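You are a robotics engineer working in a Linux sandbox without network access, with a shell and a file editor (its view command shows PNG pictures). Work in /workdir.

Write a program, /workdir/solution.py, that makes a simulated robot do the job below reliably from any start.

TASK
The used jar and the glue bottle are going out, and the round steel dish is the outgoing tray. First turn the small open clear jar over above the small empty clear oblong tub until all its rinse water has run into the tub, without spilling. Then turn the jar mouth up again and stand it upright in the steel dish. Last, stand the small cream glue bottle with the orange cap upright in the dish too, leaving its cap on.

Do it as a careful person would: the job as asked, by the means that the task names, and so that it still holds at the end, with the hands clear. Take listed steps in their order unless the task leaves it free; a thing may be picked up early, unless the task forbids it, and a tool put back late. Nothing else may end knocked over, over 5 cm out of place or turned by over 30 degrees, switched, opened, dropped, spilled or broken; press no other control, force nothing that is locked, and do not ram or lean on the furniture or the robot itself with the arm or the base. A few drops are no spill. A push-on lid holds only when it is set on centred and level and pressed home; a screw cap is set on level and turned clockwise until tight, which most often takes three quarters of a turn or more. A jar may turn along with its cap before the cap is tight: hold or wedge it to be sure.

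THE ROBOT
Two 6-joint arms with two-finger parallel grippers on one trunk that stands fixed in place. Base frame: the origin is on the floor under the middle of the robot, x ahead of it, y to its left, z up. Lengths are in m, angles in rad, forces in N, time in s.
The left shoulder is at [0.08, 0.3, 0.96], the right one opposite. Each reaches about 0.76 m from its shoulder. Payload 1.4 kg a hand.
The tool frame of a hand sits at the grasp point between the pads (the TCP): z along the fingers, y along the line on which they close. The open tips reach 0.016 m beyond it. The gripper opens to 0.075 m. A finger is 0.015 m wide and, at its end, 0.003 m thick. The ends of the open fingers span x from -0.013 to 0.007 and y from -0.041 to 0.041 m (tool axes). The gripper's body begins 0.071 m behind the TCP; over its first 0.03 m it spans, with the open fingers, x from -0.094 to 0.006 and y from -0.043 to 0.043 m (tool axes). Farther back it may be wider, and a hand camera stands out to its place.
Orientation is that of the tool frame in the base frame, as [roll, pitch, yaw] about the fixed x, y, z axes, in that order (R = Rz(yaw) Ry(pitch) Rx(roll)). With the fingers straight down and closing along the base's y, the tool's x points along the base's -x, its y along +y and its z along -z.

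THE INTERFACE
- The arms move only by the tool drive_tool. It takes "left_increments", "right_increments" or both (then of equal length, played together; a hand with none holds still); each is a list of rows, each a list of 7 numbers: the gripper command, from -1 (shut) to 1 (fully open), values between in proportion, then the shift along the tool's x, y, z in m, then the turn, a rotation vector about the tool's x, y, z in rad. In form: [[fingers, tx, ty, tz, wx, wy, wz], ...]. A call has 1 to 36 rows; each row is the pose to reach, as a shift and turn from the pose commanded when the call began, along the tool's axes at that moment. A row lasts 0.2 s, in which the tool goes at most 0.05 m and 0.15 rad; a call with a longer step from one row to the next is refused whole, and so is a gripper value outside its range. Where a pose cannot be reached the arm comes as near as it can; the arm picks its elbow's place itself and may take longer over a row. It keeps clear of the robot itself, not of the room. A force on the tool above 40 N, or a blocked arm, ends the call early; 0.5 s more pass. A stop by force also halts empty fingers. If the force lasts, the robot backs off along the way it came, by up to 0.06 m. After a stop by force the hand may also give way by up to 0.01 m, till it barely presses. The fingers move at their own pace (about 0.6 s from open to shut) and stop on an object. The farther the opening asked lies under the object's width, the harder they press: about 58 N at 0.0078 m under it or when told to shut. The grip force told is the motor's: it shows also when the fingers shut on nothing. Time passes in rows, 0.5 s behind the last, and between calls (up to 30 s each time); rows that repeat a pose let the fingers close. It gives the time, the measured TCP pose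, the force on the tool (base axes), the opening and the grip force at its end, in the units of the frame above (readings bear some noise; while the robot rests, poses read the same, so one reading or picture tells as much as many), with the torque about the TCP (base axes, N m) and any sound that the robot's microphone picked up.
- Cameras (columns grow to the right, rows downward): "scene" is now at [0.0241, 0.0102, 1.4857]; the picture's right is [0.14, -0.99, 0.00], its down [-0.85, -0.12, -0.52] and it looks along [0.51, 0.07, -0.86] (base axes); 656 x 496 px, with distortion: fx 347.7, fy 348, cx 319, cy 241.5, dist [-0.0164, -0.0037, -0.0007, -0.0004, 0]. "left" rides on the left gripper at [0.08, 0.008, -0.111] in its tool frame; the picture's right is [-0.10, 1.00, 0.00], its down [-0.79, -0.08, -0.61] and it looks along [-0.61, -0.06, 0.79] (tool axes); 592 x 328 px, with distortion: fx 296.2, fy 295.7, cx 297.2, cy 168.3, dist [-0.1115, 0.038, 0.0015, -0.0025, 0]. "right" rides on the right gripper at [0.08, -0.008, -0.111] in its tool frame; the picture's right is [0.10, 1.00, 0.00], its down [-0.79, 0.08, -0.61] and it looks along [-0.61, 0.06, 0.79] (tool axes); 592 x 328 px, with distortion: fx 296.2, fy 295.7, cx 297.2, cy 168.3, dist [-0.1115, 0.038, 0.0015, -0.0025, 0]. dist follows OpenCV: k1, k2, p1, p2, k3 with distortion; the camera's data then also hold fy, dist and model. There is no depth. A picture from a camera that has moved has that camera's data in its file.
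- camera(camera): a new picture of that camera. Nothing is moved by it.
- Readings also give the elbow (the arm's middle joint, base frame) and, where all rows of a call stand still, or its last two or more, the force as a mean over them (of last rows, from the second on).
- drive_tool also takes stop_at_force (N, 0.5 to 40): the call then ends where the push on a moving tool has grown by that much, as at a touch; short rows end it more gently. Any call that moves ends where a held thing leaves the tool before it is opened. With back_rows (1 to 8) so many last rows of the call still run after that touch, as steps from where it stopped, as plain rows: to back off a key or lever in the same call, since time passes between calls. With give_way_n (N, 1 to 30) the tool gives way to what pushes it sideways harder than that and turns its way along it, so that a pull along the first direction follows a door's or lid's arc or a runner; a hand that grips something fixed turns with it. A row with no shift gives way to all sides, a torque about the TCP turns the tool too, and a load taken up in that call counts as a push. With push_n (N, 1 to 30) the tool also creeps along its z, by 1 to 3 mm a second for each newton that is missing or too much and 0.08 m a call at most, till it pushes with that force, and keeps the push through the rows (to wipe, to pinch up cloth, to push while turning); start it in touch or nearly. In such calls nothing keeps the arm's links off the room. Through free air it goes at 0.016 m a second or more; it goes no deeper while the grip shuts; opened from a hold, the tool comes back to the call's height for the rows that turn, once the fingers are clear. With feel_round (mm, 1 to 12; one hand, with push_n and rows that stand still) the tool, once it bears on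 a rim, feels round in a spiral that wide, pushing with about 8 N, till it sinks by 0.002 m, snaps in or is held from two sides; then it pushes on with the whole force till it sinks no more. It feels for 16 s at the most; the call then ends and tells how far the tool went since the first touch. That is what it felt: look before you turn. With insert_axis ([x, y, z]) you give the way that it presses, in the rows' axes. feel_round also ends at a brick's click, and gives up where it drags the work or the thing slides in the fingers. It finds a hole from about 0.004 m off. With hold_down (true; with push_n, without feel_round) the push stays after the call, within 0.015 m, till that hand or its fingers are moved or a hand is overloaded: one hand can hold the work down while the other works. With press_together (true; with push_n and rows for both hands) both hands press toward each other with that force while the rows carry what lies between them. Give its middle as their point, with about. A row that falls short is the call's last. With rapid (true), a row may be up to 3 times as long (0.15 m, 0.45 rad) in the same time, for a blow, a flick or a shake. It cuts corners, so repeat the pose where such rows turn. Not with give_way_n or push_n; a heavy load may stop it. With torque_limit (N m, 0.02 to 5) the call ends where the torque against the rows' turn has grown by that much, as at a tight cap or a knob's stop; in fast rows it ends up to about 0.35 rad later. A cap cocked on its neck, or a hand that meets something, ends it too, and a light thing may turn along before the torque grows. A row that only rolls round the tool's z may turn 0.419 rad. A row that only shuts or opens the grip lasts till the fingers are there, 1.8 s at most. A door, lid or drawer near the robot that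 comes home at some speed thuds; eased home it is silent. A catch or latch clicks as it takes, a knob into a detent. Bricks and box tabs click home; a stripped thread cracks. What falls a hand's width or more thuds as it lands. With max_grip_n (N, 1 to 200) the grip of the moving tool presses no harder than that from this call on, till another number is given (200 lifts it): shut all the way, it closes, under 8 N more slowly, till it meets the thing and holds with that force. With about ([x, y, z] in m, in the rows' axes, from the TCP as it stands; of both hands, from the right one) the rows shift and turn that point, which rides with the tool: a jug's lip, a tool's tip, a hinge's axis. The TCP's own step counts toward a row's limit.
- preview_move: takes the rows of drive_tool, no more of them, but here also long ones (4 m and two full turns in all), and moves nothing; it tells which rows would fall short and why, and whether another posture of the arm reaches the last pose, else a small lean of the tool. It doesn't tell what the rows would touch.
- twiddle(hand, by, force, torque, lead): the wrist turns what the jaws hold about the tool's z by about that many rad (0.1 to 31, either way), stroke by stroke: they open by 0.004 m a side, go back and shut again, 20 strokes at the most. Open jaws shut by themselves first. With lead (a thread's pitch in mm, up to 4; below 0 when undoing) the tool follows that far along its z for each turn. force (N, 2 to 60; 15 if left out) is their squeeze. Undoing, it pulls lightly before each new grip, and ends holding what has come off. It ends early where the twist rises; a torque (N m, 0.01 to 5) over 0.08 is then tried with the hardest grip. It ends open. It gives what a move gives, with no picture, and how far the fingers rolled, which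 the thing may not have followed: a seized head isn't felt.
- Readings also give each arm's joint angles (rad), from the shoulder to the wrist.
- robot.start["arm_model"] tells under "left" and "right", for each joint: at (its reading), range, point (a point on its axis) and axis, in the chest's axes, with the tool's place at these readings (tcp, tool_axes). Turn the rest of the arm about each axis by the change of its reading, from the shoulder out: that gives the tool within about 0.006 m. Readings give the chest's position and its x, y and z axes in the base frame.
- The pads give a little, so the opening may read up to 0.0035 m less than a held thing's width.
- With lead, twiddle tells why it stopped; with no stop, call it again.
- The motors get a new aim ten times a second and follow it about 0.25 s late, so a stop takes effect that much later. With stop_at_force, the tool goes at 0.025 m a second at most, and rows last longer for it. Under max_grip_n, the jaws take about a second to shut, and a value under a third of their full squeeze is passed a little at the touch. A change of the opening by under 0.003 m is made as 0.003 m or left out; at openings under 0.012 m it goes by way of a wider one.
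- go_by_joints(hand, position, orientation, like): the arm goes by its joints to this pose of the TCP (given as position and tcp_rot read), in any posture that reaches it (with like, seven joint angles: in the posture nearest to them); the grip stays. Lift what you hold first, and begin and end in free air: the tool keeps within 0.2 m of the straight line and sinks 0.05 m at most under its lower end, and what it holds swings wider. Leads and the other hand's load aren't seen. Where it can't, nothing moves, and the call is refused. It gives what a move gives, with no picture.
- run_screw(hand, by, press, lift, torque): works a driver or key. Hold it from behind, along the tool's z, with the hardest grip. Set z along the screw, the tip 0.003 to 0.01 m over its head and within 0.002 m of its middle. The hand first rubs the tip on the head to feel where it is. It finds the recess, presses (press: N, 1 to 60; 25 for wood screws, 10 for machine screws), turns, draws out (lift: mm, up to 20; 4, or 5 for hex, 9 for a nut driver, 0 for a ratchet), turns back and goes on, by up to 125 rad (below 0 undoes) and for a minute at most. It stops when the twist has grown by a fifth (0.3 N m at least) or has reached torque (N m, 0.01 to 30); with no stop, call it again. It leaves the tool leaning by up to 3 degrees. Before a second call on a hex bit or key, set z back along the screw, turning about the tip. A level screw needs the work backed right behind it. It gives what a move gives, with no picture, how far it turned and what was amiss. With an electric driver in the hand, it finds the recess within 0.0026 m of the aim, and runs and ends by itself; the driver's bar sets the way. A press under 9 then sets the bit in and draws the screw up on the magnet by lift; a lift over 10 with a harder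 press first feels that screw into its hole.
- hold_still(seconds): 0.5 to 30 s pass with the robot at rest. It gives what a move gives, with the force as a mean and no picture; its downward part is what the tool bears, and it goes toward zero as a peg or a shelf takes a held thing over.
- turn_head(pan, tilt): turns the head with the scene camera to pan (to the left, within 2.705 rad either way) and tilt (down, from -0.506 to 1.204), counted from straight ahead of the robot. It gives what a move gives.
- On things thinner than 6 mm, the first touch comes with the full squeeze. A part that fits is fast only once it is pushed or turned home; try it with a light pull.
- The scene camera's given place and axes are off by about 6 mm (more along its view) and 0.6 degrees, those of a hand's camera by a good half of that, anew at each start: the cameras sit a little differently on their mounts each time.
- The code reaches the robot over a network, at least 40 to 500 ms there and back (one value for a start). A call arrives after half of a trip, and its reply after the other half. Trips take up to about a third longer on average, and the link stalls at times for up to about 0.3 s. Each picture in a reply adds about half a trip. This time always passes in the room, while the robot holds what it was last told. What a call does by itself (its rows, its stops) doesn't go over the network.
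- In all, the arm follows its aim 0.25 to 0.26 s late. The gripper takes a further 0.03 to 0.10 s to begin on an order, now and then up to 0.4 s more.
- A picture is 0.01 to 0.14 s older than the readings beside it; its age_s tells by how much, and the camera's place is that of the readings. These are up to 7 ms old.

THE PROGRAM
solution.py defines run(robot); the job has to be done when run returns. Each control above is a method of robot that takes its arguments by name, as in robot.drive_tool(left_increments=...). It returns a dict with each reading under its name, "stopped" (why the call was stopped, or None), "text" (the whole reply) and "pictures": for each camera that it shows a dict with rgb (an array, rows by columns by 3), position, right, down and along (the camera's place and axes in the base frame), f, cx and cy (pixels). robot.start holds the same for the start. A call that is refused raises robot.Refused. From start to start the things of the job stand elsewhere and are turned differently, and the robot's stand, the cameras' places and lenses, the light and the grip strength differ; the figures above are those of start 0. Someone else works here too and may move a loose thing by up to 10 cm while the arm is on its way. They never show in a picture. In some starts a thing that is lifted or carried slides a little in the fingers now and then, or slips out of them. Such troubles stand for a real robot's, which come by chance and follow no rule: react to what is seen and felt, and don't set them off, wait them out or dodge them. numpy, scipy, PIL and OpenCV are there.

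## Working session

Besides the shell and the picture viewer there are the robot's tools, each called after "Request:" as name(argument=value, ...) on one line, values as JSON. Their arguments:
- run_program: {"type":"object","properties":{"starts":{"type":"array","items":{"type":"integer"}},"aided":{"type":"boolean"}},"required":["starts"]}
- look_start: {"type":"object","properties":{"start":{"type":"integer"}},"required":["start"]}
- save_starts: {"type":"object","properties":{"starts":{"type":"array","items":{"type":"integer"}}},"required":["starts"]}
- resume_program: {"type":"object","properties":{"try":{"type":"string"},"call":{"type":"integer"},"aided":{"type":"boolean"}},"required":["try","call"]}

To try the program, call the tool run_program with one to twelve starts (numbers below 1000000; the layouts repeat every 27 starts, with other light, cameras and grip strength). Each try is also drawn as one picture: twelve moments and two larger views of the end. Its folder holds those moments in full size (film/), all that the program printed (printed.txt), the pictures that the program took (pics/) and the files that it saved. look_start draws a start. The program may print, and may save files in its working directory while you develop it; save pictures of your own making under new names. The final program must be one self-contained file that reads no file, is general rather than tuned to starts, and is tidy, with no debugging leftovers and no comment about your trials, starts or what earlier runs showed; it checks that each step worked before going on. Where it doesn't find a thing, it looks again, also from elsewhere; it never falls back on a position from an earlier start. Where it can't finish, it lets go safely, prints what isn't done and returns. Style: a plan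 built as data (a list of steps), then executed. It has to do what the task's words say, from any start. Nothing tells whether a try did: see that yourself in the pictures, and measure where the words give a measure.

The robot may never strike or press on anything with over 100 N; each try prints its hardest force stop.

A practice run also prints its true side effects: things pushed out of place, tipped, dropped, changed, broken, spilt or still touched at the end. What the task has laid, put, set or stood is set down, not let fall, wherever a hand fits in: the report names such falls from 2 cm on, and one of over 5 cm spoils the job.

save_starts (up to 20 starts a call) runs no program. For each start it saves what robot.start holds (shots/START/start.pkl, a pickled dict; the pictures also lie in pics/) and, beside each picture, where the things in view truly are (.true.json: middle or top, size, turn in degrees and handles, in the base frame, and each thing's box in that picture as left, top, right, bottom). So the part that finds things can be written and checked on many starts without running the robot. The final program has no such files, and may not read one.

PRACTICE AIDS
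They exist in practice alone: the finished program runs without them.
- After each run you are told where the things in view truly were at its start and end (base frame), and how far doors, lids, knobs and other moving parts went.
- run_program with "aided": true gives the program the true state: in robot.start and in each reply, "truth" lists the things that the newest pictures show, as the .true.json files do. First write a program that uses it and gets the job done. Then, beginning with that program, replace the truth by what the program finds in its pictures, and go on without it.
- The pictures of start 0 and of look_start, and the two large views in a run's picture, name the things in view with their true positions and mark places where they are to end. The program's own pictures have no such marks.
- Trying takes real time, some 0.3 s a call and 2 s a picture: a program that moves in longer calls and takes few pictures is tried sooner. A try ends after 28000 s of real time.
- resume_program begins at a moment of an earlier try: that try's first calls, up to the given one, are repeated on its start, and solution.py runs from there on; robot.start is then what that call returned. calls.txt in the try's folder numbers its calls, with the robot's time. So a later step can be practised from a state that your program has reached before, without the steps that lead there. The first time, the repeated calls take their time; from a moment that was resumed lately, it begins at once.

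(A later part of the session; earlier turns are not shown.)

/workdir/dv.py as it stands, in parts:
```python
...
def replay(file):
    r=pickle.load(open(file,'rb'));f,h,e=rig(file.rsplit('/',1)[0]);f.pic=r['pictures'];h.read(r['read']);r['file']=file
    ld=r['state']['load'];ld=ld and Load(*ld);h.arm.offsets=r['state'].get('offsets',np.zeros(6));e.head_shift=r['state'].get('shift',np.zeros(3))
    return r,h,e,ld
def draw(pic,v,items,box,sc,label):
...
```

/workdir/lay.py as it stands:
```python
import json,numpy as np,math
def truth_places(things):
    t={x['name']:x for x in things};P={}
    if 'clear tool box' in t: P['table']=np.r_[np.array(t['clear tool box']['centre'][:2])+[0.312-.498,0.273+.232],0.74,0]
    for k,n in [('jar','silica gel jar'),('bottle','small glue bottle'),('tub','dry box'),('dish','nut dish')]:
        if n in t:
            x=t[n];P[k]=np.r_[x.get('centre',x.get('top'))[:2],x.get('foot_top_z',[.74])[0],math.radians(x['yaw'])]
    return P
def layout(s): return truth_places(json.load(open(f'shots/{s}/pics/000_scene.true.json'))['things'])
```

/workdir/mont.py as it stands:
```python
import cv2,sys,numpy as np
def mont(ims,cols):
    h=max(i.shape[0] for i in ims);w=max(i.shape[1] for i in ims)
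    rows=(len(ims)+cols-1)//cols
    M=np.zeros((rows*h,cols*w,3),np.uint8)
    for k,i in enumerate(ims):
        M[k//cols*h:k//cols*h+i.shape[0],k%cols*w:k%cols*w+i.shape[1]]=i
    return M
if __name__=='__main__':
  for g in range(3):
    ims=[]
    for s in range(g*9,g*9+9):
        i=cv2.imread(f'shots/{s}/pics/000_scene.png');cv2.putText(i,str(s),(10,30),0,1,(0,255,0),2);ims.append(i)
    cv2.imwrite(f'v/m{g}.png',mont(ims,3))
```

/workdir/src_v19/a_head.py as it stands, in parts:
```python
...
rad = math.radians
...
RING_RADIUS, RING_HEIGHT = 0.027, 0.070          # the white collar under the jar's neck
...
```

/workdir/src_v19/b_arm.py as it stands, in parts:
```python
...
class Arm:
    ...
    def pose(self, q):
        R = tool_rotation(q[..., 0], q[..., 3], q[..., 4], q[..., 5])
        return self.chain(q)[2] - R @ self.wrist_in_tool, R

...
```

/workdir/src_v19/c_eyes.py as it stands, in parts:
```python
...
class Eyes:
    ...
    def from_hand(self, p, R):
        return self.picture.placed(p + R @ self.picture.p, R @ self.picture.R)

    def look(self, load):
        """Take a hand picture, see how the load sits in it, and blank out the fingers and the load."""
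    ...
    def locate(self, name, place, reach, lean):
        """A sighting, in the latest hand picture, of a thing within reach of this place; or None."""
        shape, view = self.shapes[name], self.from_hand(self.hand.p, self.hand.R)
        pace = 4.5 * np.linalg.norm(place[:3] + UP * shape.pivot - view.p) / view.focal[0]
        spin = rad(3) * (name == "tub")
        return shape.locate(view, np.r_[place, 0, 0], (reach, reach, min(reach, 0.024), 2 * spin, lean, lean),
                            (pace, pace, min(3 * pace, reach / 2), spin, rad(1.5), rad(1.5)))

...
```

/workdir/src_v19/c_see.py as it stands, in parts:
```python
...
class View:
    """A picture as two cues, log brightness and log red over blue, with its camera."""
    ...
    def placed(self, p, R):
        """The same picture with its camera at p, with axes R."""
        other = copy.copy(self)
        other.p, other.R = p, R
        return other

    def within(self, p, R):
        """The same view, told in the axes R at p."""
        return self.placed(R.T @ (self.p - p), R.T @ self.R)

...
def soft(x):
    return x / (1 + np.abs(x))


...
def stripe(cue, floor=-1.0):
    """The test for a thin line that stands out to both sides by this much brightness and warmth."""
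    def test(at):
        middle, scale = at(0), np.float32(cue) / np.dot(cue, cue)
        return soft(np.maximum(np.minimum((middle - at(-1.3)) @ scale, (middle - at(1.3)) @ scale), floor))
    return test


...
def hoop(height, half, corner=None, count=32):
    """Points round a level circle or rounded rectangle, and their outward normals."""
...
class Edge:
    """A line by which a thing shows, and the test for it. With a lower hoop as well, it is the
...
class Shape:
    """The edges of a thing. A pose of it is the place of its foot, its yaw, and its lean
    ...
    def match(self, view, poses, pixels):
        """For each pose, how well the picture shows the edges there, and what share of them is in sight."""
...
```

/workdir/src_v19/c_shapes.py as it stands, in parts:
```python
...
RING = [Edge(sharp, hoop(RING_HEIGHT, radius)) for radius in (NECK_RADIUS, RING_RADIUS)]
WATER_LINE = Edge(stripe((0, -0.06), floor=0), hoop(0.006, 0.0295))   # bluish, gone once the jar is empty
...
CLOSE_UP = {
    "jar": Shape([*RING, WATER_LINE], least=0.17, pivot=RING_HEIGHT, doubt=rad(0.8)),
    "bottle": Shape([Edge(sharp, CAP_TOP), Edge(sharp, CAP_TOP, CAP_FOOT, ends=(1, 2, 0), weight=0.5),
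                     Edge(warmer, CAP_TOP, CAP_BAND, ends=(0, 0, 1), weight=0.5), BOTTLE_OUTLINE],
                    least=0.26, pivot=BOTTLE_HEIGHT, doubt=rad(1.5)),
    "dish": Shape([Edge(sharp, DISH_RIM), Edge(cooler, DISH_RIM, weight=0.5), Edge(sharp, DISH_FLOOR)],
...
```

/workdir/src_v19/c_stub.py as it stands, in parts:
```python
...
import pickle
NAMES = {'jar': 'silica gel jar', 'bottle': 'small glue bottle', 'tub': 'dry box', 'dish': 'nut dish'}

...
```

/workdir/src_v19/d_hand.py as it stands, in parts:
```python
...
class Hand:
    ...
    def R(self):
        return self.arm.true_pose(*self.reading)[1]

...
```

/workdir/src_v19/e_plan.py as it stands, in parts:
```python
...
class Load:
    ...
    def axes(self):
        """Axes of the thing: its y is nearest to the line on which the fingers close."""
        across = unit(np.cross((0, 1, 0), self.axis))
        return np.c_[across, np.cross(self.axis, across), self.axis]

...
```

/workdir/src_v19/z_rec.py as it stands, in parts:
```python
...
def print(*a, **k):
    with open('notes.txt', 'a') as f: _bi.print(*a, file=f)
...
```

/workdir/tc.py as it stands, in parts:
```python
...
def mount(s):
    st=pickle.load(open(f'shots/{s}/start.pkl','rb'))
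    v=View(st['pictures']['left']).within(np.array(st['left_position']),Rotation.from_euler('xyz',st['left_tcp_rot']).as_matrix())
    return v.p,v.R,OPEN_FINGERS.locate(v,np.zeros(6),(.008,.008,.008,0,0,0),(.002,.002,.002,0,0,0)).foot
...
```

View /workdir/v.png

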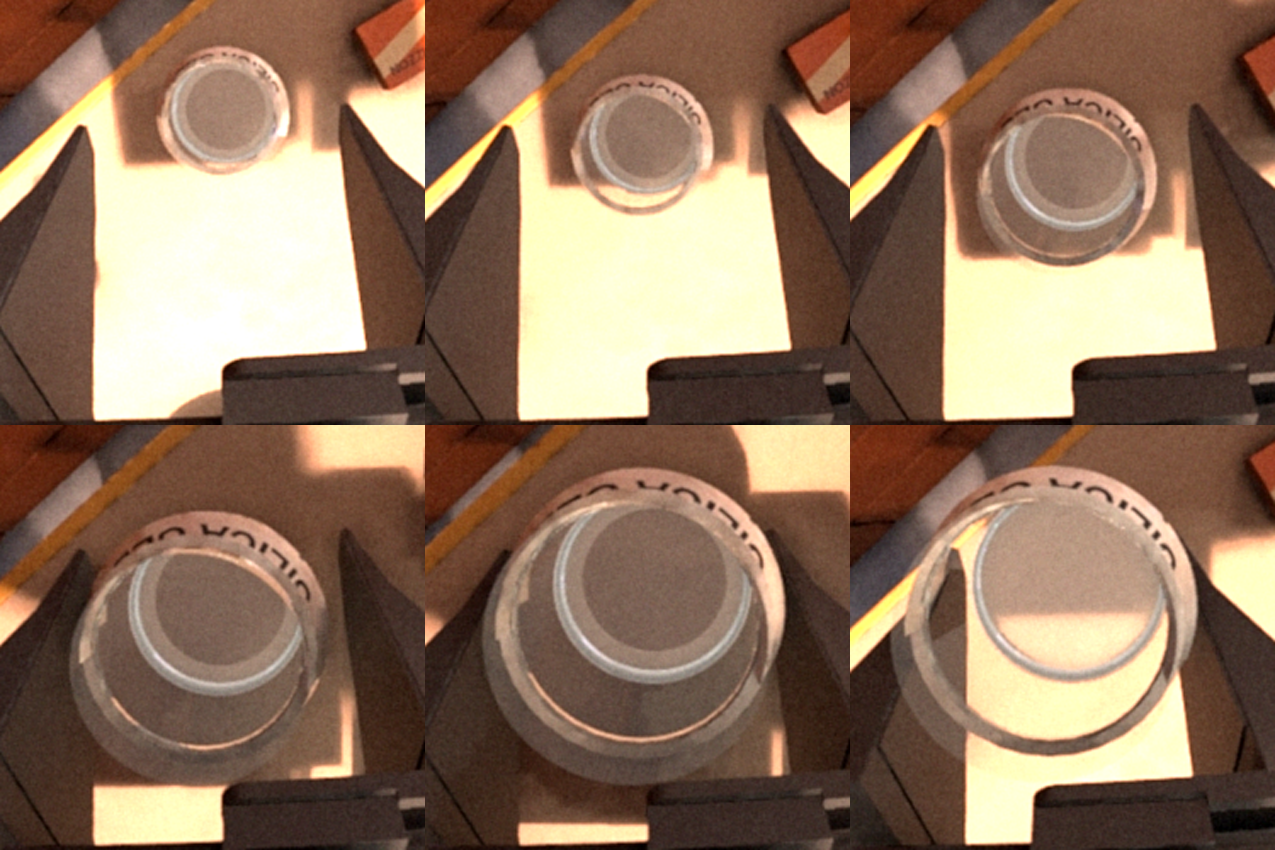

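```bash
cd /workdir && sed -n 1,40p t50.py; cat build.sh; nproc
```

```text
from dv import *
B=CLOSE_UP['bottle'];RINGB=hoop(0.088,CAP_RADIUS)
V={'now':B.edges,
 'inhand':IN_HAND['bottle'].edges,
 'v2':[Edge(sharp,CAP_TOP),Edge(sharp,CAP_TOP,CAP_FOOT,(1,2,0),.5),Edge(warmer,CAP_TOP,RINGB,(0,0,1),.5),Edge(sharp,*BOTTLE_WALL,(0,2,1))],
 'v3':[Edge(sharp,CAP_TOP),Edge(lambda at:np.abs(warmer(at)),CAP_TOP,CAP_FOOT,(1,1,0),.5),Edge(warmer,CAP_TOP,RINGB,(0,0,1),.5),Edge(sharp,*BOTTLE_WALL,(0,2,1))],
 'v4':[Edge(sharp,CAP_TOP),Edge(lambda at:np.maximum(warmer(at),lighter(at)),CAP_TOP,CAP_FOOT,(1,1,0),.5),Edge(warmer,CAP_TOP,RINGB,(0,0,1),.5),Edge(sharp,*BOTTLE_WALL,(0,2,1))],
 'v5':[Edge(sharp,CAP_TOP),Edge(lambda at:np.maximum(warmer(at),lighter(at)),CAP_TOP,RINGB),Edge(sharp,*BOTTLE_WALL,(0,2,1))],
}
if len(sys.argv)>1: V={k:V[k] for k in sys.argv[1].split(',')}
def one(run):
    out=[]
    fs=sorted(glob.glob(run+'/p*_left.pkl'));last=pickle.load(open(fs[-1],'rb'))['state']
    for f in fs:
        r,h,e,ld=replay(f)
        if not r['tag'].startswith('take:bottle/') or ld: continue
        t=[t for t in r['truth'] if t['name']=='small glue bottle']
        if not t: continue
        e.look(None);place=np.r_[t[0]['centre'][:2],.74,0];big='sight' in r['tag'];row=[]
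        for k,ed in V.items():
            e.shapes['bottle']=replace(B,edges=ed,least=-9)
            s=e.locate('bottle',place,.05 if big else .014,rad(3 if big else 1))
            fp=e.locate('bottle',place+np.r_[h.R[:,1]*(1,1,0)*(.085 if big else .035),0],.05 if big else .012,rad(3 if big else 1)) 
            row.append(np.r_[s.score,fp.score,(s.pose[:3]-place[:3])*1000])
        out.append((f,big,np.array(row)))
    return out
from multiprocessing import Pool
runs=[r for r in sorted(glob.glob('runs/01[679]_*')+glob.glob('runs/02[56]_*')) if glob.glob(r+'/log.pkl')]
res=[o for o in Pool(2).map(one,runs) if o]
pickle.dump((list(V),res),open('v/bottle.pkl','wb'))
for i,k in enumerate(V):
    for big in (True,False):
        A=np.array([x[2][i] for o in res for x in o if x[1]==big])
        dev=np.array([x[2][i][2:]-np.median([y[2][i][2:] for y in o],0) for o in res for x in o if x[1]==big])
        print(k.ljust(7),'far ' if big else 'near',len(A),'low',np.sort(A[:,0])[:3].round(2),'med',np.median(A[:,0]).round(2),'false',np.sort(A[:,1])[::-1][:3].round(2),'z mean/sd/max',A[:,4].mean().round(1),A[:,4].std().round(1),np.abs(A[:,4]).max().round(),'scatter xy/z',np.sqrt((dev[:,:2]**2).sum(1).mean()).round(1),dev[:,2].std().round(1),'max',np.linalg.norm(dev[:,:2],axis=1).max().round(),'abs xy',np.sqrt((A[:,2:4]**2).sum(1).mean()).round(1))
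#!/bin/bash
cd /workdir/src; out=../solution.py; : > $out
for f in "$@"; do cat $f.py >> $out; done
python3 -m py_compile $out && wc -l $out
2
```

```bash
cd /workdir && cat dv.py; cat src/e_plan.py
```

```text
"""offline replay helpers"""
exec(''.join(open(f'/workdir/src/{f}.py').read() for f in ['a_head','b_arm','c_see','c_shapes','d_hand','c_eyes','e_plan']))
import pickle,sys,glob,functools,time,types
from mont import mont
from lay import truth_places
np.set_printoptions(precision=3,suppress=True,linewidth=220)
cv2.setNumThreads(1)
class Fake:
    def __init__(s,start): s.start=start;s.pic=None
    def camera(s,camera): return {'pictures':s.pic}
@functools.cache
def rig(run):
    st=pickle.load(open(run+'/log.pkl','rb'))[1]
    if 'pictures' not in st:
        import json
        st['pictures']={'left':{**json.load(open(run+'/pics/000_left.json')),'rgb':cv2.imread(run+'/pics/000_left.png')[...,::-1].copy()}}
    f=Fake(st);h=Hand(f);return f,h,Eyes(f,h)
def replay(file):
    r=pickle.load(open(file,'rb'));f,h,e=rig(file.rsplit('/',1)[0]);f.pic=r['pictures'];h.read(r['read']);r['file']=file
    ld=r['state']['load'];ld=ld and Load(*ld);h.arm.offsets=r['state'].get('offsets',np.zeros(6));e.head_shift=r['state'].get('shift',np.zeros(3))
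    return r,h,e,ld
def draw(pic,v,items,box,sc,label):
    x0,y0,x1,y1=box;im=pic['rgb'][...,::-1].copy();im[np.isnan(v.cues[...,0])]//=3
    im=cv2.resize(cv2.convertScaleAbs(im[y0:y1,x0:x1],alpha=1.3),None,fx=sc,fy=sc,interpolation=cv2.INTER_CUBIC if sc>1 else cv2.INTER_AREA)
    for shape,foot,R,col in items:
        eye=((v.p-foot)@R)[None]
        for e in shape.edges:
            p,n,w=e.seen_from(eye);p=p.reshape(-1,3)[w[0]>0]
            for u in (v.project(foot+p@R.T)-(x0,y0)+.5)*sc-.5:
                if np.abs(u).max()<1e4: cv2.circle(im,tuple(np.round(u).astype(int).tolist()),1,col,-1)
    cv2.putText(im,label,(4,12),0,.4,(0,255,255),1);return im
# ---------------------------------------------------------------------------- choosing poses

@dataclass
class Kind:
    """How a thing is handled. A pitch over 90 degrees puts the hand camera above the thing."""
    radius: float
    height: float
    grip_height: float
    pitches: tuple
    release: float      # opening of the fingers when it is let go
    off_centre: float   # how far from the middle of the dish it is to stand


KINDS = {
    "jar": Kind(JAR_RADIUS, JAR_HEIGHT, 0.034, (rad(120),), MAX_OPENING, 0.021),
    "bottle": Kind(BOTTLE_RADIUS, BOTTLE_HEIGHT, 0.062, tuple(np.radians([110, 100, 120, 90])), 0.054, 0.037),
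}
AZIMUTHS = np.radians(np.arange(-180.0, 180.0, 5.0))
JOINT_SLACK = rad(5)
MARGIN = 0.03       # kept from everything while the arm goes by its readings alone
SAG = 0.024         # of the stretched arm under its command
THROW = 0.017       # how far the stream carries beyond the lip
FULL_TILTS = np.radians([142, 138, 134])
SAFE_TILT = rad(68)     # up to which no water runs out
SWINGS, FIRST_PITCHES = np.radians([0, 15, 30]), np.radians([50, 40, 32, 26, 21, 17])


@dataclass
class Load:
    """A thing in the fingers: the middle of its foot and its upward axis, in tool axes."""
    name: str
    foot: np.ndarray
    axis: np.ndarray
    origin: tuple = None    # where its foot stood, and the tool axes when it was taken
    wet: bool = False

    def grip_height(self):
        return -self.foot @ self.axis

    def pitch(self):
        """The pitch of the tool at which the thing is upright."""
        return math.atan2(-self.axis[2], -self.axis[0])

    def axes(self):
        """Axes of the thing: its y is nearest to the line on which the fingers close."""
        across = unit(np.cross((0, 1, 0), self.axis))
        return np.c_[across, np.cross(self.axis, across), self.axis]

    def balls(self):
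        """Rows (x, y, z, radius) in tool axes that cover the thing."""
        kind = KINDS[self.name]
        around = heading(np.linspace(0, 2 * math.pi, 8, endpoint=False)) @ self.axes().T
        balls = [(*(self.foot + h * self.axis), kind.radius)
                 for h in np.linspace(kind.radius, kind.height - kind.radius, 3)]
        for h, r in ((0.007, kind.radius - 0.006), (kind.height - 0.007, 0.6 * kind.radius)):
            balls += [(*point, 0.007) for point in self.foot + h * self.axis + r * around]
        return np.array(balls)


def best_stance(arm, p, pitch, opening, blocks, lift=0.10):
    """The tool axes with the given pitch that have the most room at point p and above it,
    and a merit: the gap in m, less a little for a joint near its limit."""
    R = tool_rotation(AZIMUTHS, pitch)
    low, high = arm.posture(p, R), arm.posture(p + lift * UP, R)
    slack = np.minimum(arm.slack(low), arm.slack(high))
    usable = np.flatnonzero(slack > JOINT_SLACK)
    if not len(usable):
        return -1.0, None
    balls = hand_balls(opening)
    gap = np.minimum(clearance(arm, low[usable], balls, blocks), clearance(arm, high[usable], balls, blocks))
    merit = 0.02 * np.tanh(gap / 0.02) + 0.001 * np.tanh(gap / 0.05) - 0.006 * np.exp(-slack[usable] / rad(8))
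    return merit.max(), R[usable[merit.argmax()]]


def dish_stance(arm, places, name, spot, pitch, grip_height):
    """The best stance for setting a thing down at a spot in the dish. The rim counts as a
    little lower than it is, since the fingers always pass close over it."""
    blocks = obstacles(places, without=(name, "dish"))
    blocks.append(drum(places["dish"], DISH_RADIUS, TABLE_Z + DISH_HEIGHT - 0.006, hole=DISH_RADIUS - 0.006))
    return best_stance(arm, np.r_[spot[:2], DISH_FLOOR_Z + grip_height], pitch, KINDS[name].release, blocks, 0.08)


def bottle_spot(places):
    """The middle of the room that the jar leaves on the dish's floor."""
    away = (places["dish"] - places["jar"])[:2]
    off = np.linalg.norm(away)
    along = np.clip((JAR_RADIUS - off + DISH_FLOOR_RADIUS) / 2, 0.03, DISH_FLOOR_RADIUS - BOTTLE_RADIUS - 0.002)
    return places["dish"][:2] + away / max(off, 1e-6) * along


def jar_side(arm, places, pitch, grip_height):
    """The way from the middle of the dish to the jar's spot that suits both set-downs best."""
    def merit(angle):
        spot = places["dish"][:2] + KINDS["jar"].off_centre * heading(angle)[:2]
        after = {**places, "jar": np.r_[spot, DISH_FLOOR_Z, 0]}
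        jar = dish_stance(arm, places, "jar", spot, pitch, grip_height)[0]
        bottle = max(dish_stance(arm, after, "bottle", bottle_spot(after), tilt, KINDS["bottle"].grip_height)[0]
                     - view_cost(tilt) for tilt in KINDS["bottle"].pitches)
        return min(jar, bottle) + 0.2 * (jar + bottle)
    return heading(max(AZIMUTHS[::3], key=merit))[:2]


def view_cost(pitch):
    """A small handicap for a pitch at which the hand camera sees the thing from the side."""
    return 0.005 * (1 - math.cos(rad(110) - pitch))


def column(arm, p, R, level):
    """Postures from a pose straight up to a level, as far as the joints allow."""
    q = arm.posture(np.linspace(p, p + UP * max(level - p[2], 0), 9), R)
    slack = arm.slack(q)
    return q[np.logical_and.accumulate(slack >= min(slack[0], rad(1)))]


def route(arm, start, goal, balls, blocks):
    """Postures from pose start to pose goal: straight up, across by the joints, straight down,
    no higher than it takes to keep the margin."""
    best = (-math.inf, None)
    for level in min(start[0][2], goal[0][2]) + np.arange(0, 0.2, 0.015):
        rise, fall = column(arm, *start, level), column(arm, *goal, level)[::-1]
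        across = np.linspace(rise[-1], fall[0], 25)
        gap = clearance(arm, across, balls, blocks).min()
        if gap > best[0] + 0.002:
            best = (gap, np.vstack([rise, across, fall]))
        if gap > MARGIN:
            break
    if best[0] < 0.004:
        raise Trouble("no free way for the arm")
    return best[1]


def vantages(arm, p, R, balls, blocks):
    """The free tool points round and above p."""
    points = p + UP * 0.03 + lattice((0.09, 0.09, 0.03), (0.03,) * 3)
    q = arm.posture(points, R)
    return points[(arm.slack(q) > JOINT_SLACK) & (clearance(arm, q, balls, blocks) > MARGIN)]


def pour_rotations(arm, spot, swing=0.0, first_pitch=rad(50), last_pitch=0.0):
    """Tool axes for a pour: the wrist rolls the jar over sideways while it pitches up."""
    s = np.linspace(0, 1, 31)
    bearing = math.atan2(*(spot[:2] - arm.base[:2])[::-1])
    return tool_rotation(bearing + swing * (1 - s), first_pitch + (last_pitch - first_pitch) * s ** 1.3, 0.0,
                         (rad(105) - swing / 2) * np.maximum(1 - 1.2 * s, 0))


def pour_points(arm, spot, load, R, balls, blocks):
    """The commanded points that aim the stream at a spot in the tub, from as low as is safe,
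    while the tool turns through R; and a cost, which is endless if the arm can't do that."""
    axis = R @ load.axis
    tilt = np.arccos(axis[:, 2])
    if tilt[0] > SAFE_TILT:
        return None, math.inf
    lip = R @ load.foot + JAR_HEIGHT * axis + NECK_RADIUS * unit(axis * axis[:, 2:] - UP)
    throw = np.interp(tilt, np.radians([60, 88]), (0, THROW))[:, None] * axis
    p = np.c_[spot[:2] - (lip + throw)[:, :2], -lip[:, 2]]
    heights = TABLE_Z + TUB_HEIGHT + np.arange(0.03, 0.19, 0.006)
    columns = p[:, None] + heights[:, None] * UP
    fits = arm.slack(arm.posture(columns + SAG * UP, R[:, None])) > JOINT_SLACK
    if fits.any(1).all():
        fits &= clearance(arm, arm.posture(columns, R[:, None]), balls, blocks) > MARGIN
    height = np.pad(heights[fits.argmax(1)], 3, "edge")
    height = np.convolve(np.lib.stride_tricks.sliding_window_view(height, 3).max(1), np.ones(5) / 5, "valid")
    p[:, 2] += height + SAG
    q = arm.posture(p, R)
    if not fits.any(1).all() or arm.slack(q).min() < rad(2):
        return None, math.inf
    flowing, bend = (tilt > rad(75)) & (tilt < rad(112)), arm.joints(q)[:, 2].min()
    return p, height[flowing].mean() + 0.02 * tilt[0] + 0.15 * math.exp(-bend / rad(12))


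def pour_path(arm, tub, load, balls, blocks):
    """The best tool points and axes that turn the jar from a safe lean to upside down,
    aiming at the middle of the tub or a little toward one of its ends; at need a little short of it."""
    for short, full_tilt in itertools.product((0, 0.008, 0.016), FULL_TILTS):
        paths = []
        for along, swing, first_pitch in itertools.product((0, -0.026, 0.026), SWINGS, FIRST_PITCHES):
            spot = tub[:3] + along * heading(tub[3]) + short * unit(arm.base - tub[:3])
            R = pour_rotations(arm, spot, swing, first_pitch, math.pi - full_tilt - math.asin(-load.axis[2]))
            p, cost = pour_points(arm, spot, load, R, balls, blocks)
            paths.append((cost + 0.01 * swing + 0.3 * abs(along), p, R))
        cost, p, R = min(paths, key=lambda path: path[0])
        if cost < math.inf:
            return p, R
    raise Trouble("the tub is out of reach for pouring")
```

```bash
cd /workdir && export OMP_NUM_THREADS=1 OPENBLAS_NUM_THREADS=1 && cat > t54.py <<'E'
from dv import *
def one(run):
    for f in sorted(glob.glob(run+'/p*_left.pkl')):
        r,h,e,ld=replay(f)
        if ld and ld.name=='jar': break
    else: return None
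    l=copy.deepcopy(ld);l.wet=True
    e.look(None)
    e.picture=View(r['pictures']['left']).placed(e.lens,e.mount.R)
    view=e.picture.within(l.foot,l.axes())
    spread, step = np.array([(0.009, 0, 0.02, 0, 0, rad(6)), (0.0015, 0.0006, 0.004, 0, rad(0.4), rad(1))])
    out=[]
    for hh in (0.003,0.006,0.009,0.012):
        W=Edge(stripe((0,-0.06),floor=0),hoop(hh,0.0295))
        s=Shape([*RING,W],-9,RING_HEIGHT).locate(view,np.zeros(6),spread,step)
        out.append((s.score,Shape([W],0,RING_HEIGHT).match(view,s.pose[None],1.5)[0][0]))
        if hh==0.006: s6=s
    wide=[Shape([WATER_LINE],0,RING_HEIGHT).match(view,s6.pose[None],w)[0][0] for w in (1.5,2,3,4)]
    im=draw(r['pictures']['left'],view,[(CLOSE_UP['jar'],s6.foot,s6.R,(0,0,255))] if 0 else [],(170,90,420,300),0.8,run[5:].replace('start',''))
    return run,np.array(out),wide,im
from multiprocessing import Pool
runs=[r for r in sorted(glob.glob('runs/01[679]_*')+glob.glob('runs/02[56]_*')+glob.glob('runs/03[24]_*')) if glob.glob(r+'/log.pkl')]
res=[o for o in Pool(2).map(one,runs) if o]
for run,o,w,im in res: print(run[5:].ljust(14),o[:,0].round(2),o[:,1].round(2),np.round(w,2))
ims=[x[3] for x in res][-36:]
while len(ims)%6: ims.append(ims[0]*0)
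cv2.imwrite('v.png',np.vstack([np.hstack(ims[i:i+6]) for i in range(0,len(ims),6)]))
E
python3 t54.py
```

```text
016_start12    [0.35 0.33 0.32 0.31] [0.37 0.31 0.23 0.18] [0.31 0.41 0.53 0.58]
016_start17    [0.36 0.39 0.41 0.37] [0.25 0.4  0.41 0.38] [0.4  0.48 0.54 0.58]
016_start5     [0.32 0.33 0.34 0.38] [0.4  0.18 0.38 0.37] [0.18 0.2  0.23 0.24]
016_start8     [0.36 0.37 0.36 0.35] [0.15 0.35 0.35 0.36] [0.35 0.43 0.51 0.59]
017_start11    [0.38 0.38 0.36 0.33] [0.37 0.36 0.36 0.37] [0.36 0.45 0.52 0.58]
017_start15    [0.39 0.39 0.35 0.32] [0.35 0.35 0.36 0.36] [0.35 0.45 0.56 0.64]
017_start18    [0.42 0.39 0.38 0.33] [0.38 0.37 0.39 0.2 ] [0.37 0.47 0.57 0.63]
017_start19    [0.4  0.4  0.34 0.32] [0.35 0.34 0.18 0.35] [0.34 0.42 0.51 0.61]
017_start20    [0.37 0.37 0.36 0.33] [0.3  0.3  0.28 0.26] [0.3  0.37 0.49 0.56]
017_start22    [0.39 0.4  0.37 0.34] [0.35 0.37 0.27 0.14] [0.37 0.45 0.5  0.54]
017_start23    [0.4  0.41 0.37 0.33] [0.39 0.39 0.39 0.39] [0.39 0.48 0.56 0.59]
017_start24    [0.35 0.39 0.41 0.38] [0.43 0.41 0.44 0.44] [0.41 0.5  0.56 0.6 ]
017_start25    [0.16 0.17 0.22 0.18] [0.08 0.03 0.04 0.16] [0.03 0.04 0.1  0.2 ]
017_start26    [0.45 0.48 0.45 0.41] [0.53 0.52 0.51 0.53] [0.52 0.63 0.73 0.75]
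017_start4     [0.35 0.38 0.36 0.31] [0.4  0.39 0.39 0.18] [0.39 0.48 0.55 0.6 ]
017_start9     [0.43 0.42 0.4  0.36] [0.48 0.46 0.48 0.49] [0.46 0.54 0.61 0.63]
019_start108   [0.41 0.4  0.37 0.34] [0.42 0.42 0.42 0.41] [0.42 0.5  0.57 0.62]
019_start109   [0.34 0.32 0.29 0.28] [0.37 0.26 0.18 0.15] [0.26 0.35 0.5  0.56]
019_start110   [0.4  0.43 0.39 0.36] [0.46 0.46 0.44 0.46] [0.46 0.54 0.61 0.64]
019_start111   [0.37 0.37 0.37 0.33] [0.36 0.36 0.36 0.33] [0.36 0.44 0.5  0.56]
019_start113   [0.36 0.37 0.41 0.38] [0.39 0.39 0.41 0.39] [0.39 0.49 0.57 0.6 ]
019_start114   [0.45 0.43 0.4  0.36] [0.46 0.46 0.45 0.44] [0.46 0.58 0.7  0.7 ]
019_start115   [0.36 0.35 0.35 0.3 ] [0.4  0.4  0.36 0.2 ] [0.4  0.51 0.61 0.67]
019_start116   [0.41 0.37 0.34 0.33] [0.35 0.34 0.35 0.35] [0.34 0.41 0.45 0.5 ]
019_start118   [0.44 0.41 0.37 0.36] [0.34 0.32 0.14 0.12] [0.32 0.39 0.45 0.51]
019_start120   [0.41 0.38 0.38 0.33] [0.41 0.41 0.4  0.4 ] [0.41 0.49 0.57 0.6 ]
019_start121   [0.33 0.31 0.3  0.28] [0.41 0.34 0.4  0.18] [0.34 0.41 0.5  0.52]
019_start122   [0.37 0.39 0.38 0.32] [0.41 0.41 0.41 0.33] [0.41 0.54 0.69 0.73]
025_start123   [0.41 0.39 0.34 0.32] [0.34 0.32 0.22 0.11] [0.32 0.41 0.51 0.59]
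025_start124   [0.5  0.44 0.51 0.42] [0.54 0.52 0.53 0.48] [0.52 0.65 0.75 0.79]
025_start125   [0.33 0.34 0.38 0.38] [0.39 0.34 0.38 0.38] [0.34 0.44 0.53 0.57]
025_start126   [0.4  0.41 0.42 0.38] [0.48 0.47 0.47 0.46] [0.47 0.55 0.6  0.63]
025_start127   [0.38 0.39 0.36 0.34] [0.36 0.37 0.37 0.36] [0.37 0.44 0.52 0.58]
025_start128   [0.41 0.39 0.35 0.33] [0.39 0.41 0.4  0.2 ] [0.41 0.51 0.59 0.6 ]
025_start129   [0.38 0.39 0.38 0.35] [0.3  0.31 0.28 0.29] [0.31 0.37 0.42 0.47]
025_start130   [0.35 0.35 0.32 0.29] [0.31 0.31 0.25 0.14] [0.31 0.38 0.46 0.48]
025_start131   [0.41 0.44 0.4  0.39] [0.44 0.44 0.45 0.45] [0.44 0.52 0.58 0.61]
025_start132   [0.37 0.39 0.38 0.34] [0.44 0.46 0.45 0.45] [0.46 0.53 0.58 0.61]
025_start133   [0.4  0.38 0.36 0.32] [0.39 0.4  0.34 0.4 ] [0.4  0.47 0.53 0.57]
025_start134   [0.35 0.34 0.33 0.29] [0.29 0.29 0.3  0.3 ] [0.29 0.38 0.52 0.55]
026_start135   [0.38 0.38 0.35 0.32] [0.37 0.37 0.36 0.35] [0.37 0.45 0.52 0.58]
026_start138   [0.35 0.37 0.37 0.32] [0.36 0.35 0.36 0.23] [0.35 0.44 0.53 0.59]
026_start141   [0.42 0.4  0.36 0.34] [0.42 0.39 0.4  0.42] [0.39 0.48 0.54 0.61]
026_start142   [0.37 0.34 0.34 0.3 ] [0.39 0.4  0.4  0.18] [0.4  0.49 0.57 0.61]
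026_start144   [0.35 0.4  0.39 0.35] [0.24 0.43 0.43 0.38] [0.43 0.5  0.55 0.59]
026_start145   [0.43 0.46 0.39 0.36] [0.36 0.42 0.22 0.15] [0.42 0.49 0.55 0.61]
026_start148   [0.45 0.46 0.44 0.38] [0.45 0.44 0.43 0.41] [0.44 0.53 0.61 0.66]
026_start157   [0.48 0.45 0.49 0.4 ] [0.52 0.49 0.54 0.52] [0.49 0.62 0.74 0.78]
032_start171   [0.38 0.38 0.39 0.37] [0.4  0.4  0.41 0.38] [0.4  0.48 0.54 0.59]
032_start190   [0.38 0.37 0.35 0.32] [0.39 0.38 0.38 0.38] [0.38 0.47 0.56 0.6 ]
032_start194   [0.35 0.33 0.39 0.38] [0.42 0.42 0.41 0.4 ] [0.42 0.49 0.54 0.59]
034_start1005  [0.35 0.31 0.31 0.31] [0.29 0.13 0.12 0.13] [0.13 0.18 0.26 0.35]
```

View /workdir/v.png

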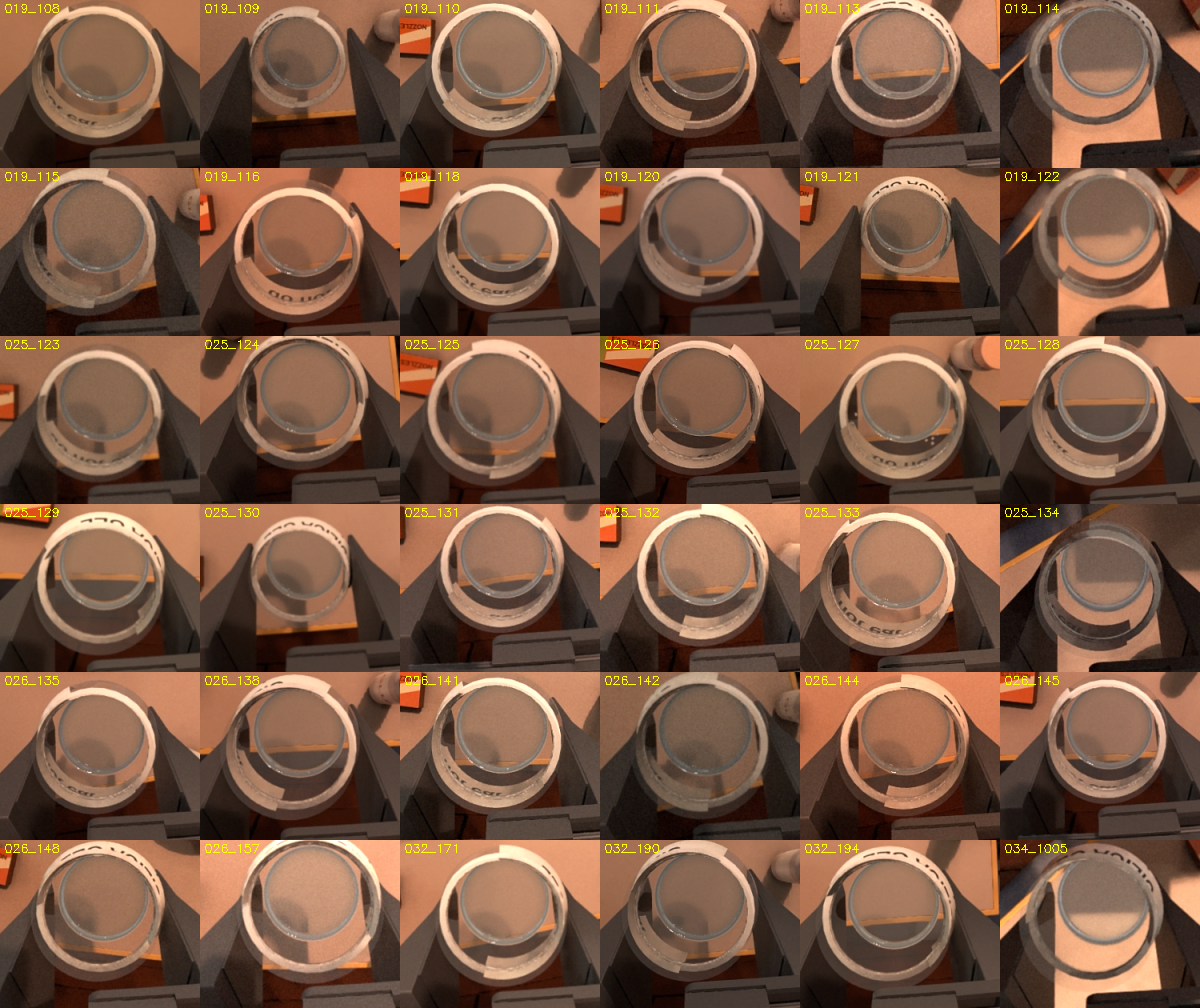

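```bash
cd /workdir && export OMP_NUM_THREADS=1 OPENBLAS_NUM_THREADS=1 && cat > t55.py <<'E'
from dv import *
run=sys.argv[1];ims=[]
for f in sorted(glob.glob(run+'/p*_left.pkl')):
    r,h,e,ld=replay(f)
    if ld: break
    t=[t for t in r['truth'] if t['name']=='silica gel jar'][0]
    e.look(None);big='sight' in r['tag']
    place=np.r_[t['centre'][:2],.74,0]
    e.shapes['jar']=replace(CLOSE_UP['jar'],least=-9)
    s=e.locate('jar',place,.05 if big else .02,rad(7.5 if big else 3))
    v=e.from_hand(h.p,h.R)
    parts=[Shape([ed],0,RING_HEIGHT).match(v,s.pose[None],1.5)[0][0] for ed in CLOSE_UP['jar'].edges]
    print(f[-13:],round(s.score,2),np.round(parts,2),(s.pose[:3]-place[:3])*1000,np.degrees(s.pose[4:]),np.degrees(h.arm.offsets[3:]))
    ims.append(draw(r['pictures']['left'],v,[(CLOSE_UP['jar'],s.foot,s.R,(0,0,255))],(180,80,400,300),1.9,f[-13:]))
while len(ims)%3: ims.append(ims[0]*0)
cv2.imwrite('v.png',np.vstack([np.hstack(ims[i:i+3]) for i in range(0,len(ims),3)]))
E
python3 t55.py runs/034_start1005
```

```text
p003_left.pkl 0.33 [0.37 0.39 0.23] [ 4.978 -0.154  7.558] [-0.062  1.006] [0. 0. 0.]
p004_left.pkl 0.33 [0.31 0.43 0.26] [ 1.454 -0.777  3.021] [ 0.368 -2.204] [-0.844 -0.164  0.136]
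p005_left.pkl 0.32 [0.29 0.43 0.25] [-0.355 -2.642  2.992] [ 0.263 -1.553] [-0.844 -0.164  0.136]
p006_left.pkl 0.26 [0.36 0.44 0.04] [  4.007  -1.349 -29.154] [-0.199 -0.256] [-0.844 -0.164  0.136]
p007_left.pkl 0.24 [0.36 0.19 0.17] [-2.859 -3.886  4.943] [-0.563 -1.352] [-0.844 -0.164  0.136]
```

View /workdir/v.png

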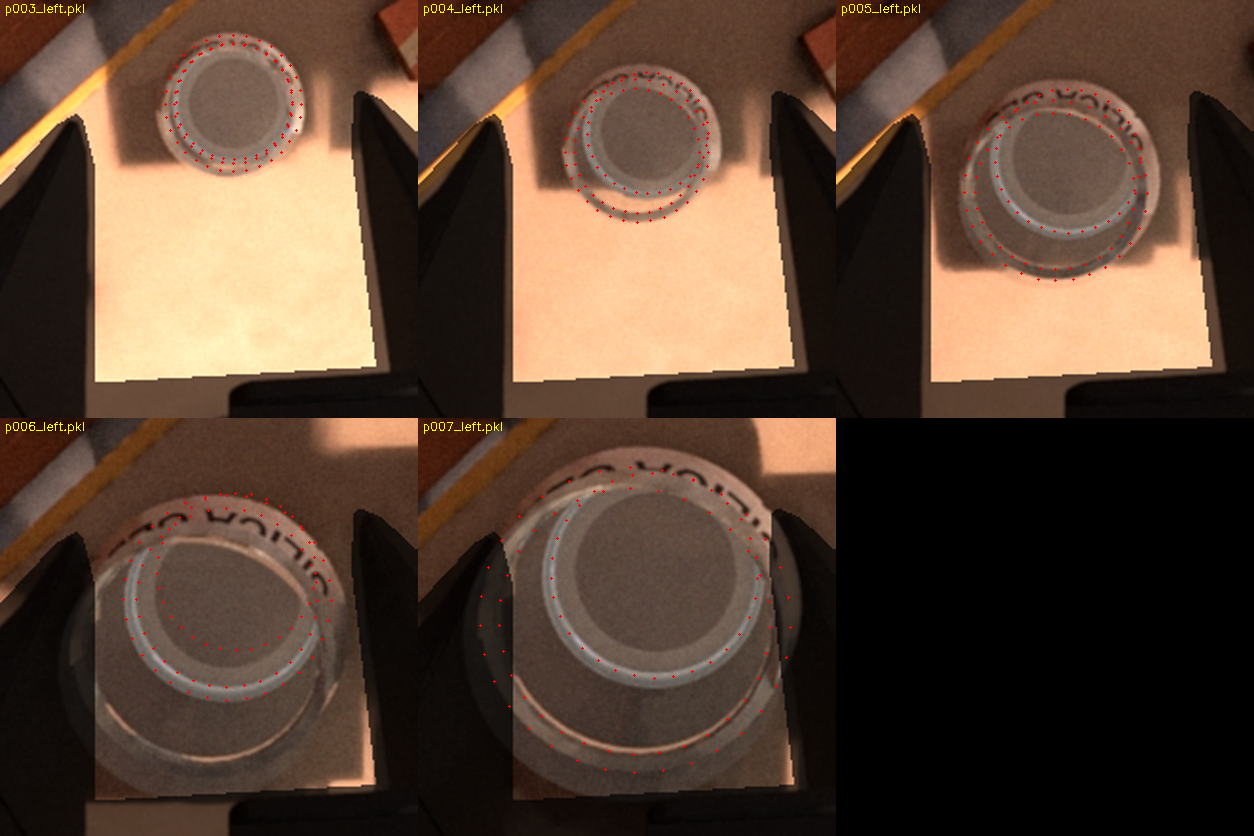

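```bash
cd /workdir && export OMP_NUM_THREADS=1 OPENBLAS_NUM_THREADS=1 && cat > t56.py <<'E'
from dv import *
def stripe2(cue, half, floor=-1.0):
    def test(at):
        middle, scale = at(0), np.float32(cue) / np.dot(cue, cue)
        return soft(np.maximum(np.minimum((middle - at(-half)) @ scale, (middle - at(half)) @ scale), floor))
    return test
def W(half,w=1,h=0.006,floor=0): return Edge(stripe2((0,-0.06),half,floor),hoop(h,0.0295),weight=w)
V={'now':[*RING,W(1.3)],'w2':[*RING,W(2)],'w2.6':[*RING,W(2.6)],'w2x1.5':[*RING,W(2,1.5)],'w2.6x1.5':[*RING,W(2.6,1.5)],'w2x2':[*RING,W(2,2)]}
if len(sys.argv)>1: V={k:V[k] for k in sys.argv[1].split(',')}
def one(run):
    out=[]
    for f in sorted(glob.glob(run+'/p*_left.pkl')):
        r,h,e,ld=replay(f)
        if ld: break
        t=[t for t in r['truth'] if t['name']=='silica gel jar']
        if not t: continue
        e.look(None);big='sight' in r['tag']
        place=np.r_[t[0]['centre'][:2],.74,0];row=[]
        for k,ed in V.items():
            e.shapes['jar']=replace(CLOSE_UP['jar'],edges=ed,least=-9)
            s=e.locate('jar',place,.05 if big else .02,rad(7.5 if big else 1.5))
            fp=e.locate('jar',place+np.r_[h.R[:,1]*(1,1,0)*(.085 if big else .035),0],.05 if big else .012,rad(3 if big else 1)) 
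            lo=e.locate('jar',s.pose[:4]-(0,0,0.026,0),.008,rad(1))
            row.append(np.r_[s.score,fp.score,(s.pose[:3]-place[:3])*1000,lo.score if lo.pose[2]<s.pose[2]-0.01 else 0,np.degrees(s.pose[4:])])
        out.append((f,big,np.array(row)))
    return out
from multiprocessing import Pool
runs=[r for r in sorted(glob.glob('runs/01[679]_*')+glob.glob('runs/02[56]_*')+glob.glob('runs/034_*')) if glob.glob(r+'/log.pkl')]
res=[o for o in Pool(2).map(one,runs) if o]
pickle.dump((list(V),res),open('v/jar.pkl','wb'))
for i,k in enumerate(V):
    for big in (True,False):
        X=[x for o in res for x in o if x[1]==big];A=np.array([x[2][i] for x in X])
        dev=np.array([x[2][i][2:5]-np.median([y[2][i][2:5] for y in o if not y[1]],0) for o in res for x in o if x[1]==big])
        print(k.ljust(9),'far ' if big else 'near',len(A),'low',np.sort(A[:,0])[:3].round(2),'med',np.median(A[:,0]).round(2),'false',np.sort(A[:,1])[::-1][:3].round(2),'gap to low lock',np.sort(A[:,0]-A[:,5])[:3].round(2),'z',A[:,4].mean().round(1),A[:,4].std().round(1),np.sort(np.abs(A[:,4]))[::-1][:3].round(),'scatter xy/z',np.sqrt((dev[:,:2]**2).sum(1).mean()).round(1),dev[:,2].std().round(1),'max',np.linalg.norm(dev[:,:2],axis=1).max().round())
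E
time python3 t56.py
```

```text
now       far  51 low [0.32 0.33 0.33] med 0.37 false [0.31 0.24 0.23] gap to low lock [0.03 0.03 0.04] z 0.9 4.2 [10.  9.  8.] scatter xy/z 4.4 4.2 max 14.0
now       near 165 low [0.24 0.26 0.29] med 0.39 false [0.45 0.44 0.43] gap to low lock [-0.03 -0.03  0.01] z 1.3 2.9 [29.  5.  5.] scatter xy/z 1.5 2.7 max 6.0
w2        far  51 low [0.35 0.35 0.36] med 0.41 false [0.39 0.25 0.24] gap to low lock [0.01 0.01 0.02] z -0.1 5.3 [19. 13. 10.] scatter xy/z 4.4 5.3 max 14.0
w2        near 165 low [0.28 0.29 0.35] med 0.44 false [0.49 0.49 0.49] gap to low lock [0.01 0.02 0.03] z 1.4 2.2 [7. 6. 6.] scatter xy/z 1.5 1.7 max 5.0
w2.6      far  51 low [0.36 0.37 0.37] med 0.42 false [0.4  0.24 0.22] gap to low lock [0.03 0.03 0.03] z -1.6 5.9 [20. 16. 15.] scatter xy/z 4.2 6.0 max 11.0
w2.6      near 165 low [0.32 0.33 0.36] med 0.47 false [0.52 0.5  0.5 ] gap to low lock [0.03 0.03 0.03] z 1.2 2.6 [8. 8. 7.] scatter xy/z 1.6 2.1 max 6.0
w2x1.5    far  51 low [0.35 0.35 0.36] med 0.4 false [0.39 0.22 0.18] gap to low lock [0.01 0.01 0.01] z -0.7 5.5 [19. 11. 10.] scatter xy/z 4.3 5.5 max 10.0
w2x1.5    near 165 low [0.29 0.3  0.35] med 0.45 false [0.52 0.5  0.5 ] gap to low lock [0.03 0.03 0.03] z 1.0 2.4 [7. 7. 6.] scatter xy/z 1.5 2.0 max 5.0
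w2.6x1.5  far  51 low [0.36 0.37 0.37] med 0.42 false [0.4  0.2  0.18] gap to low lock [0.02 0.02 0.03] z -2.7 7.2 [22. 20. 17.] scatter xy/z 4.4 7.3 max 13.0
w2.6x1.5  near 165 low [0.33 0.34 0.36] med 0.48 false [0.54 0.53 0.51] gap to low lock [0.02 0.04 0.05] z 0.9 2.7 [8. 7. 7.] scatter xy/z 1.7 2.3 max 6.0
w2x2      far  51 low [0.34 0.35 0.36] med 0.4 false [0.38 0.2  0.19] gap to low lock [0.   0.02 0.02] z -2.3 6.8 [21. 19. 18.] scatter xy/z 4.3 7.1 max 10.0
w2x2      near 165 low [0.29 0.3  0.35] med 0.46 false [0.56 0.49 0.49] gap to low lock [0.02 0.02 0.03] z 0.7 2.5 [7. 7. 6.] scatter xy/z 1.5 2.1 max 5.0
real	9m13.867s
user	16m1.128s
sys	0m7.463s
```

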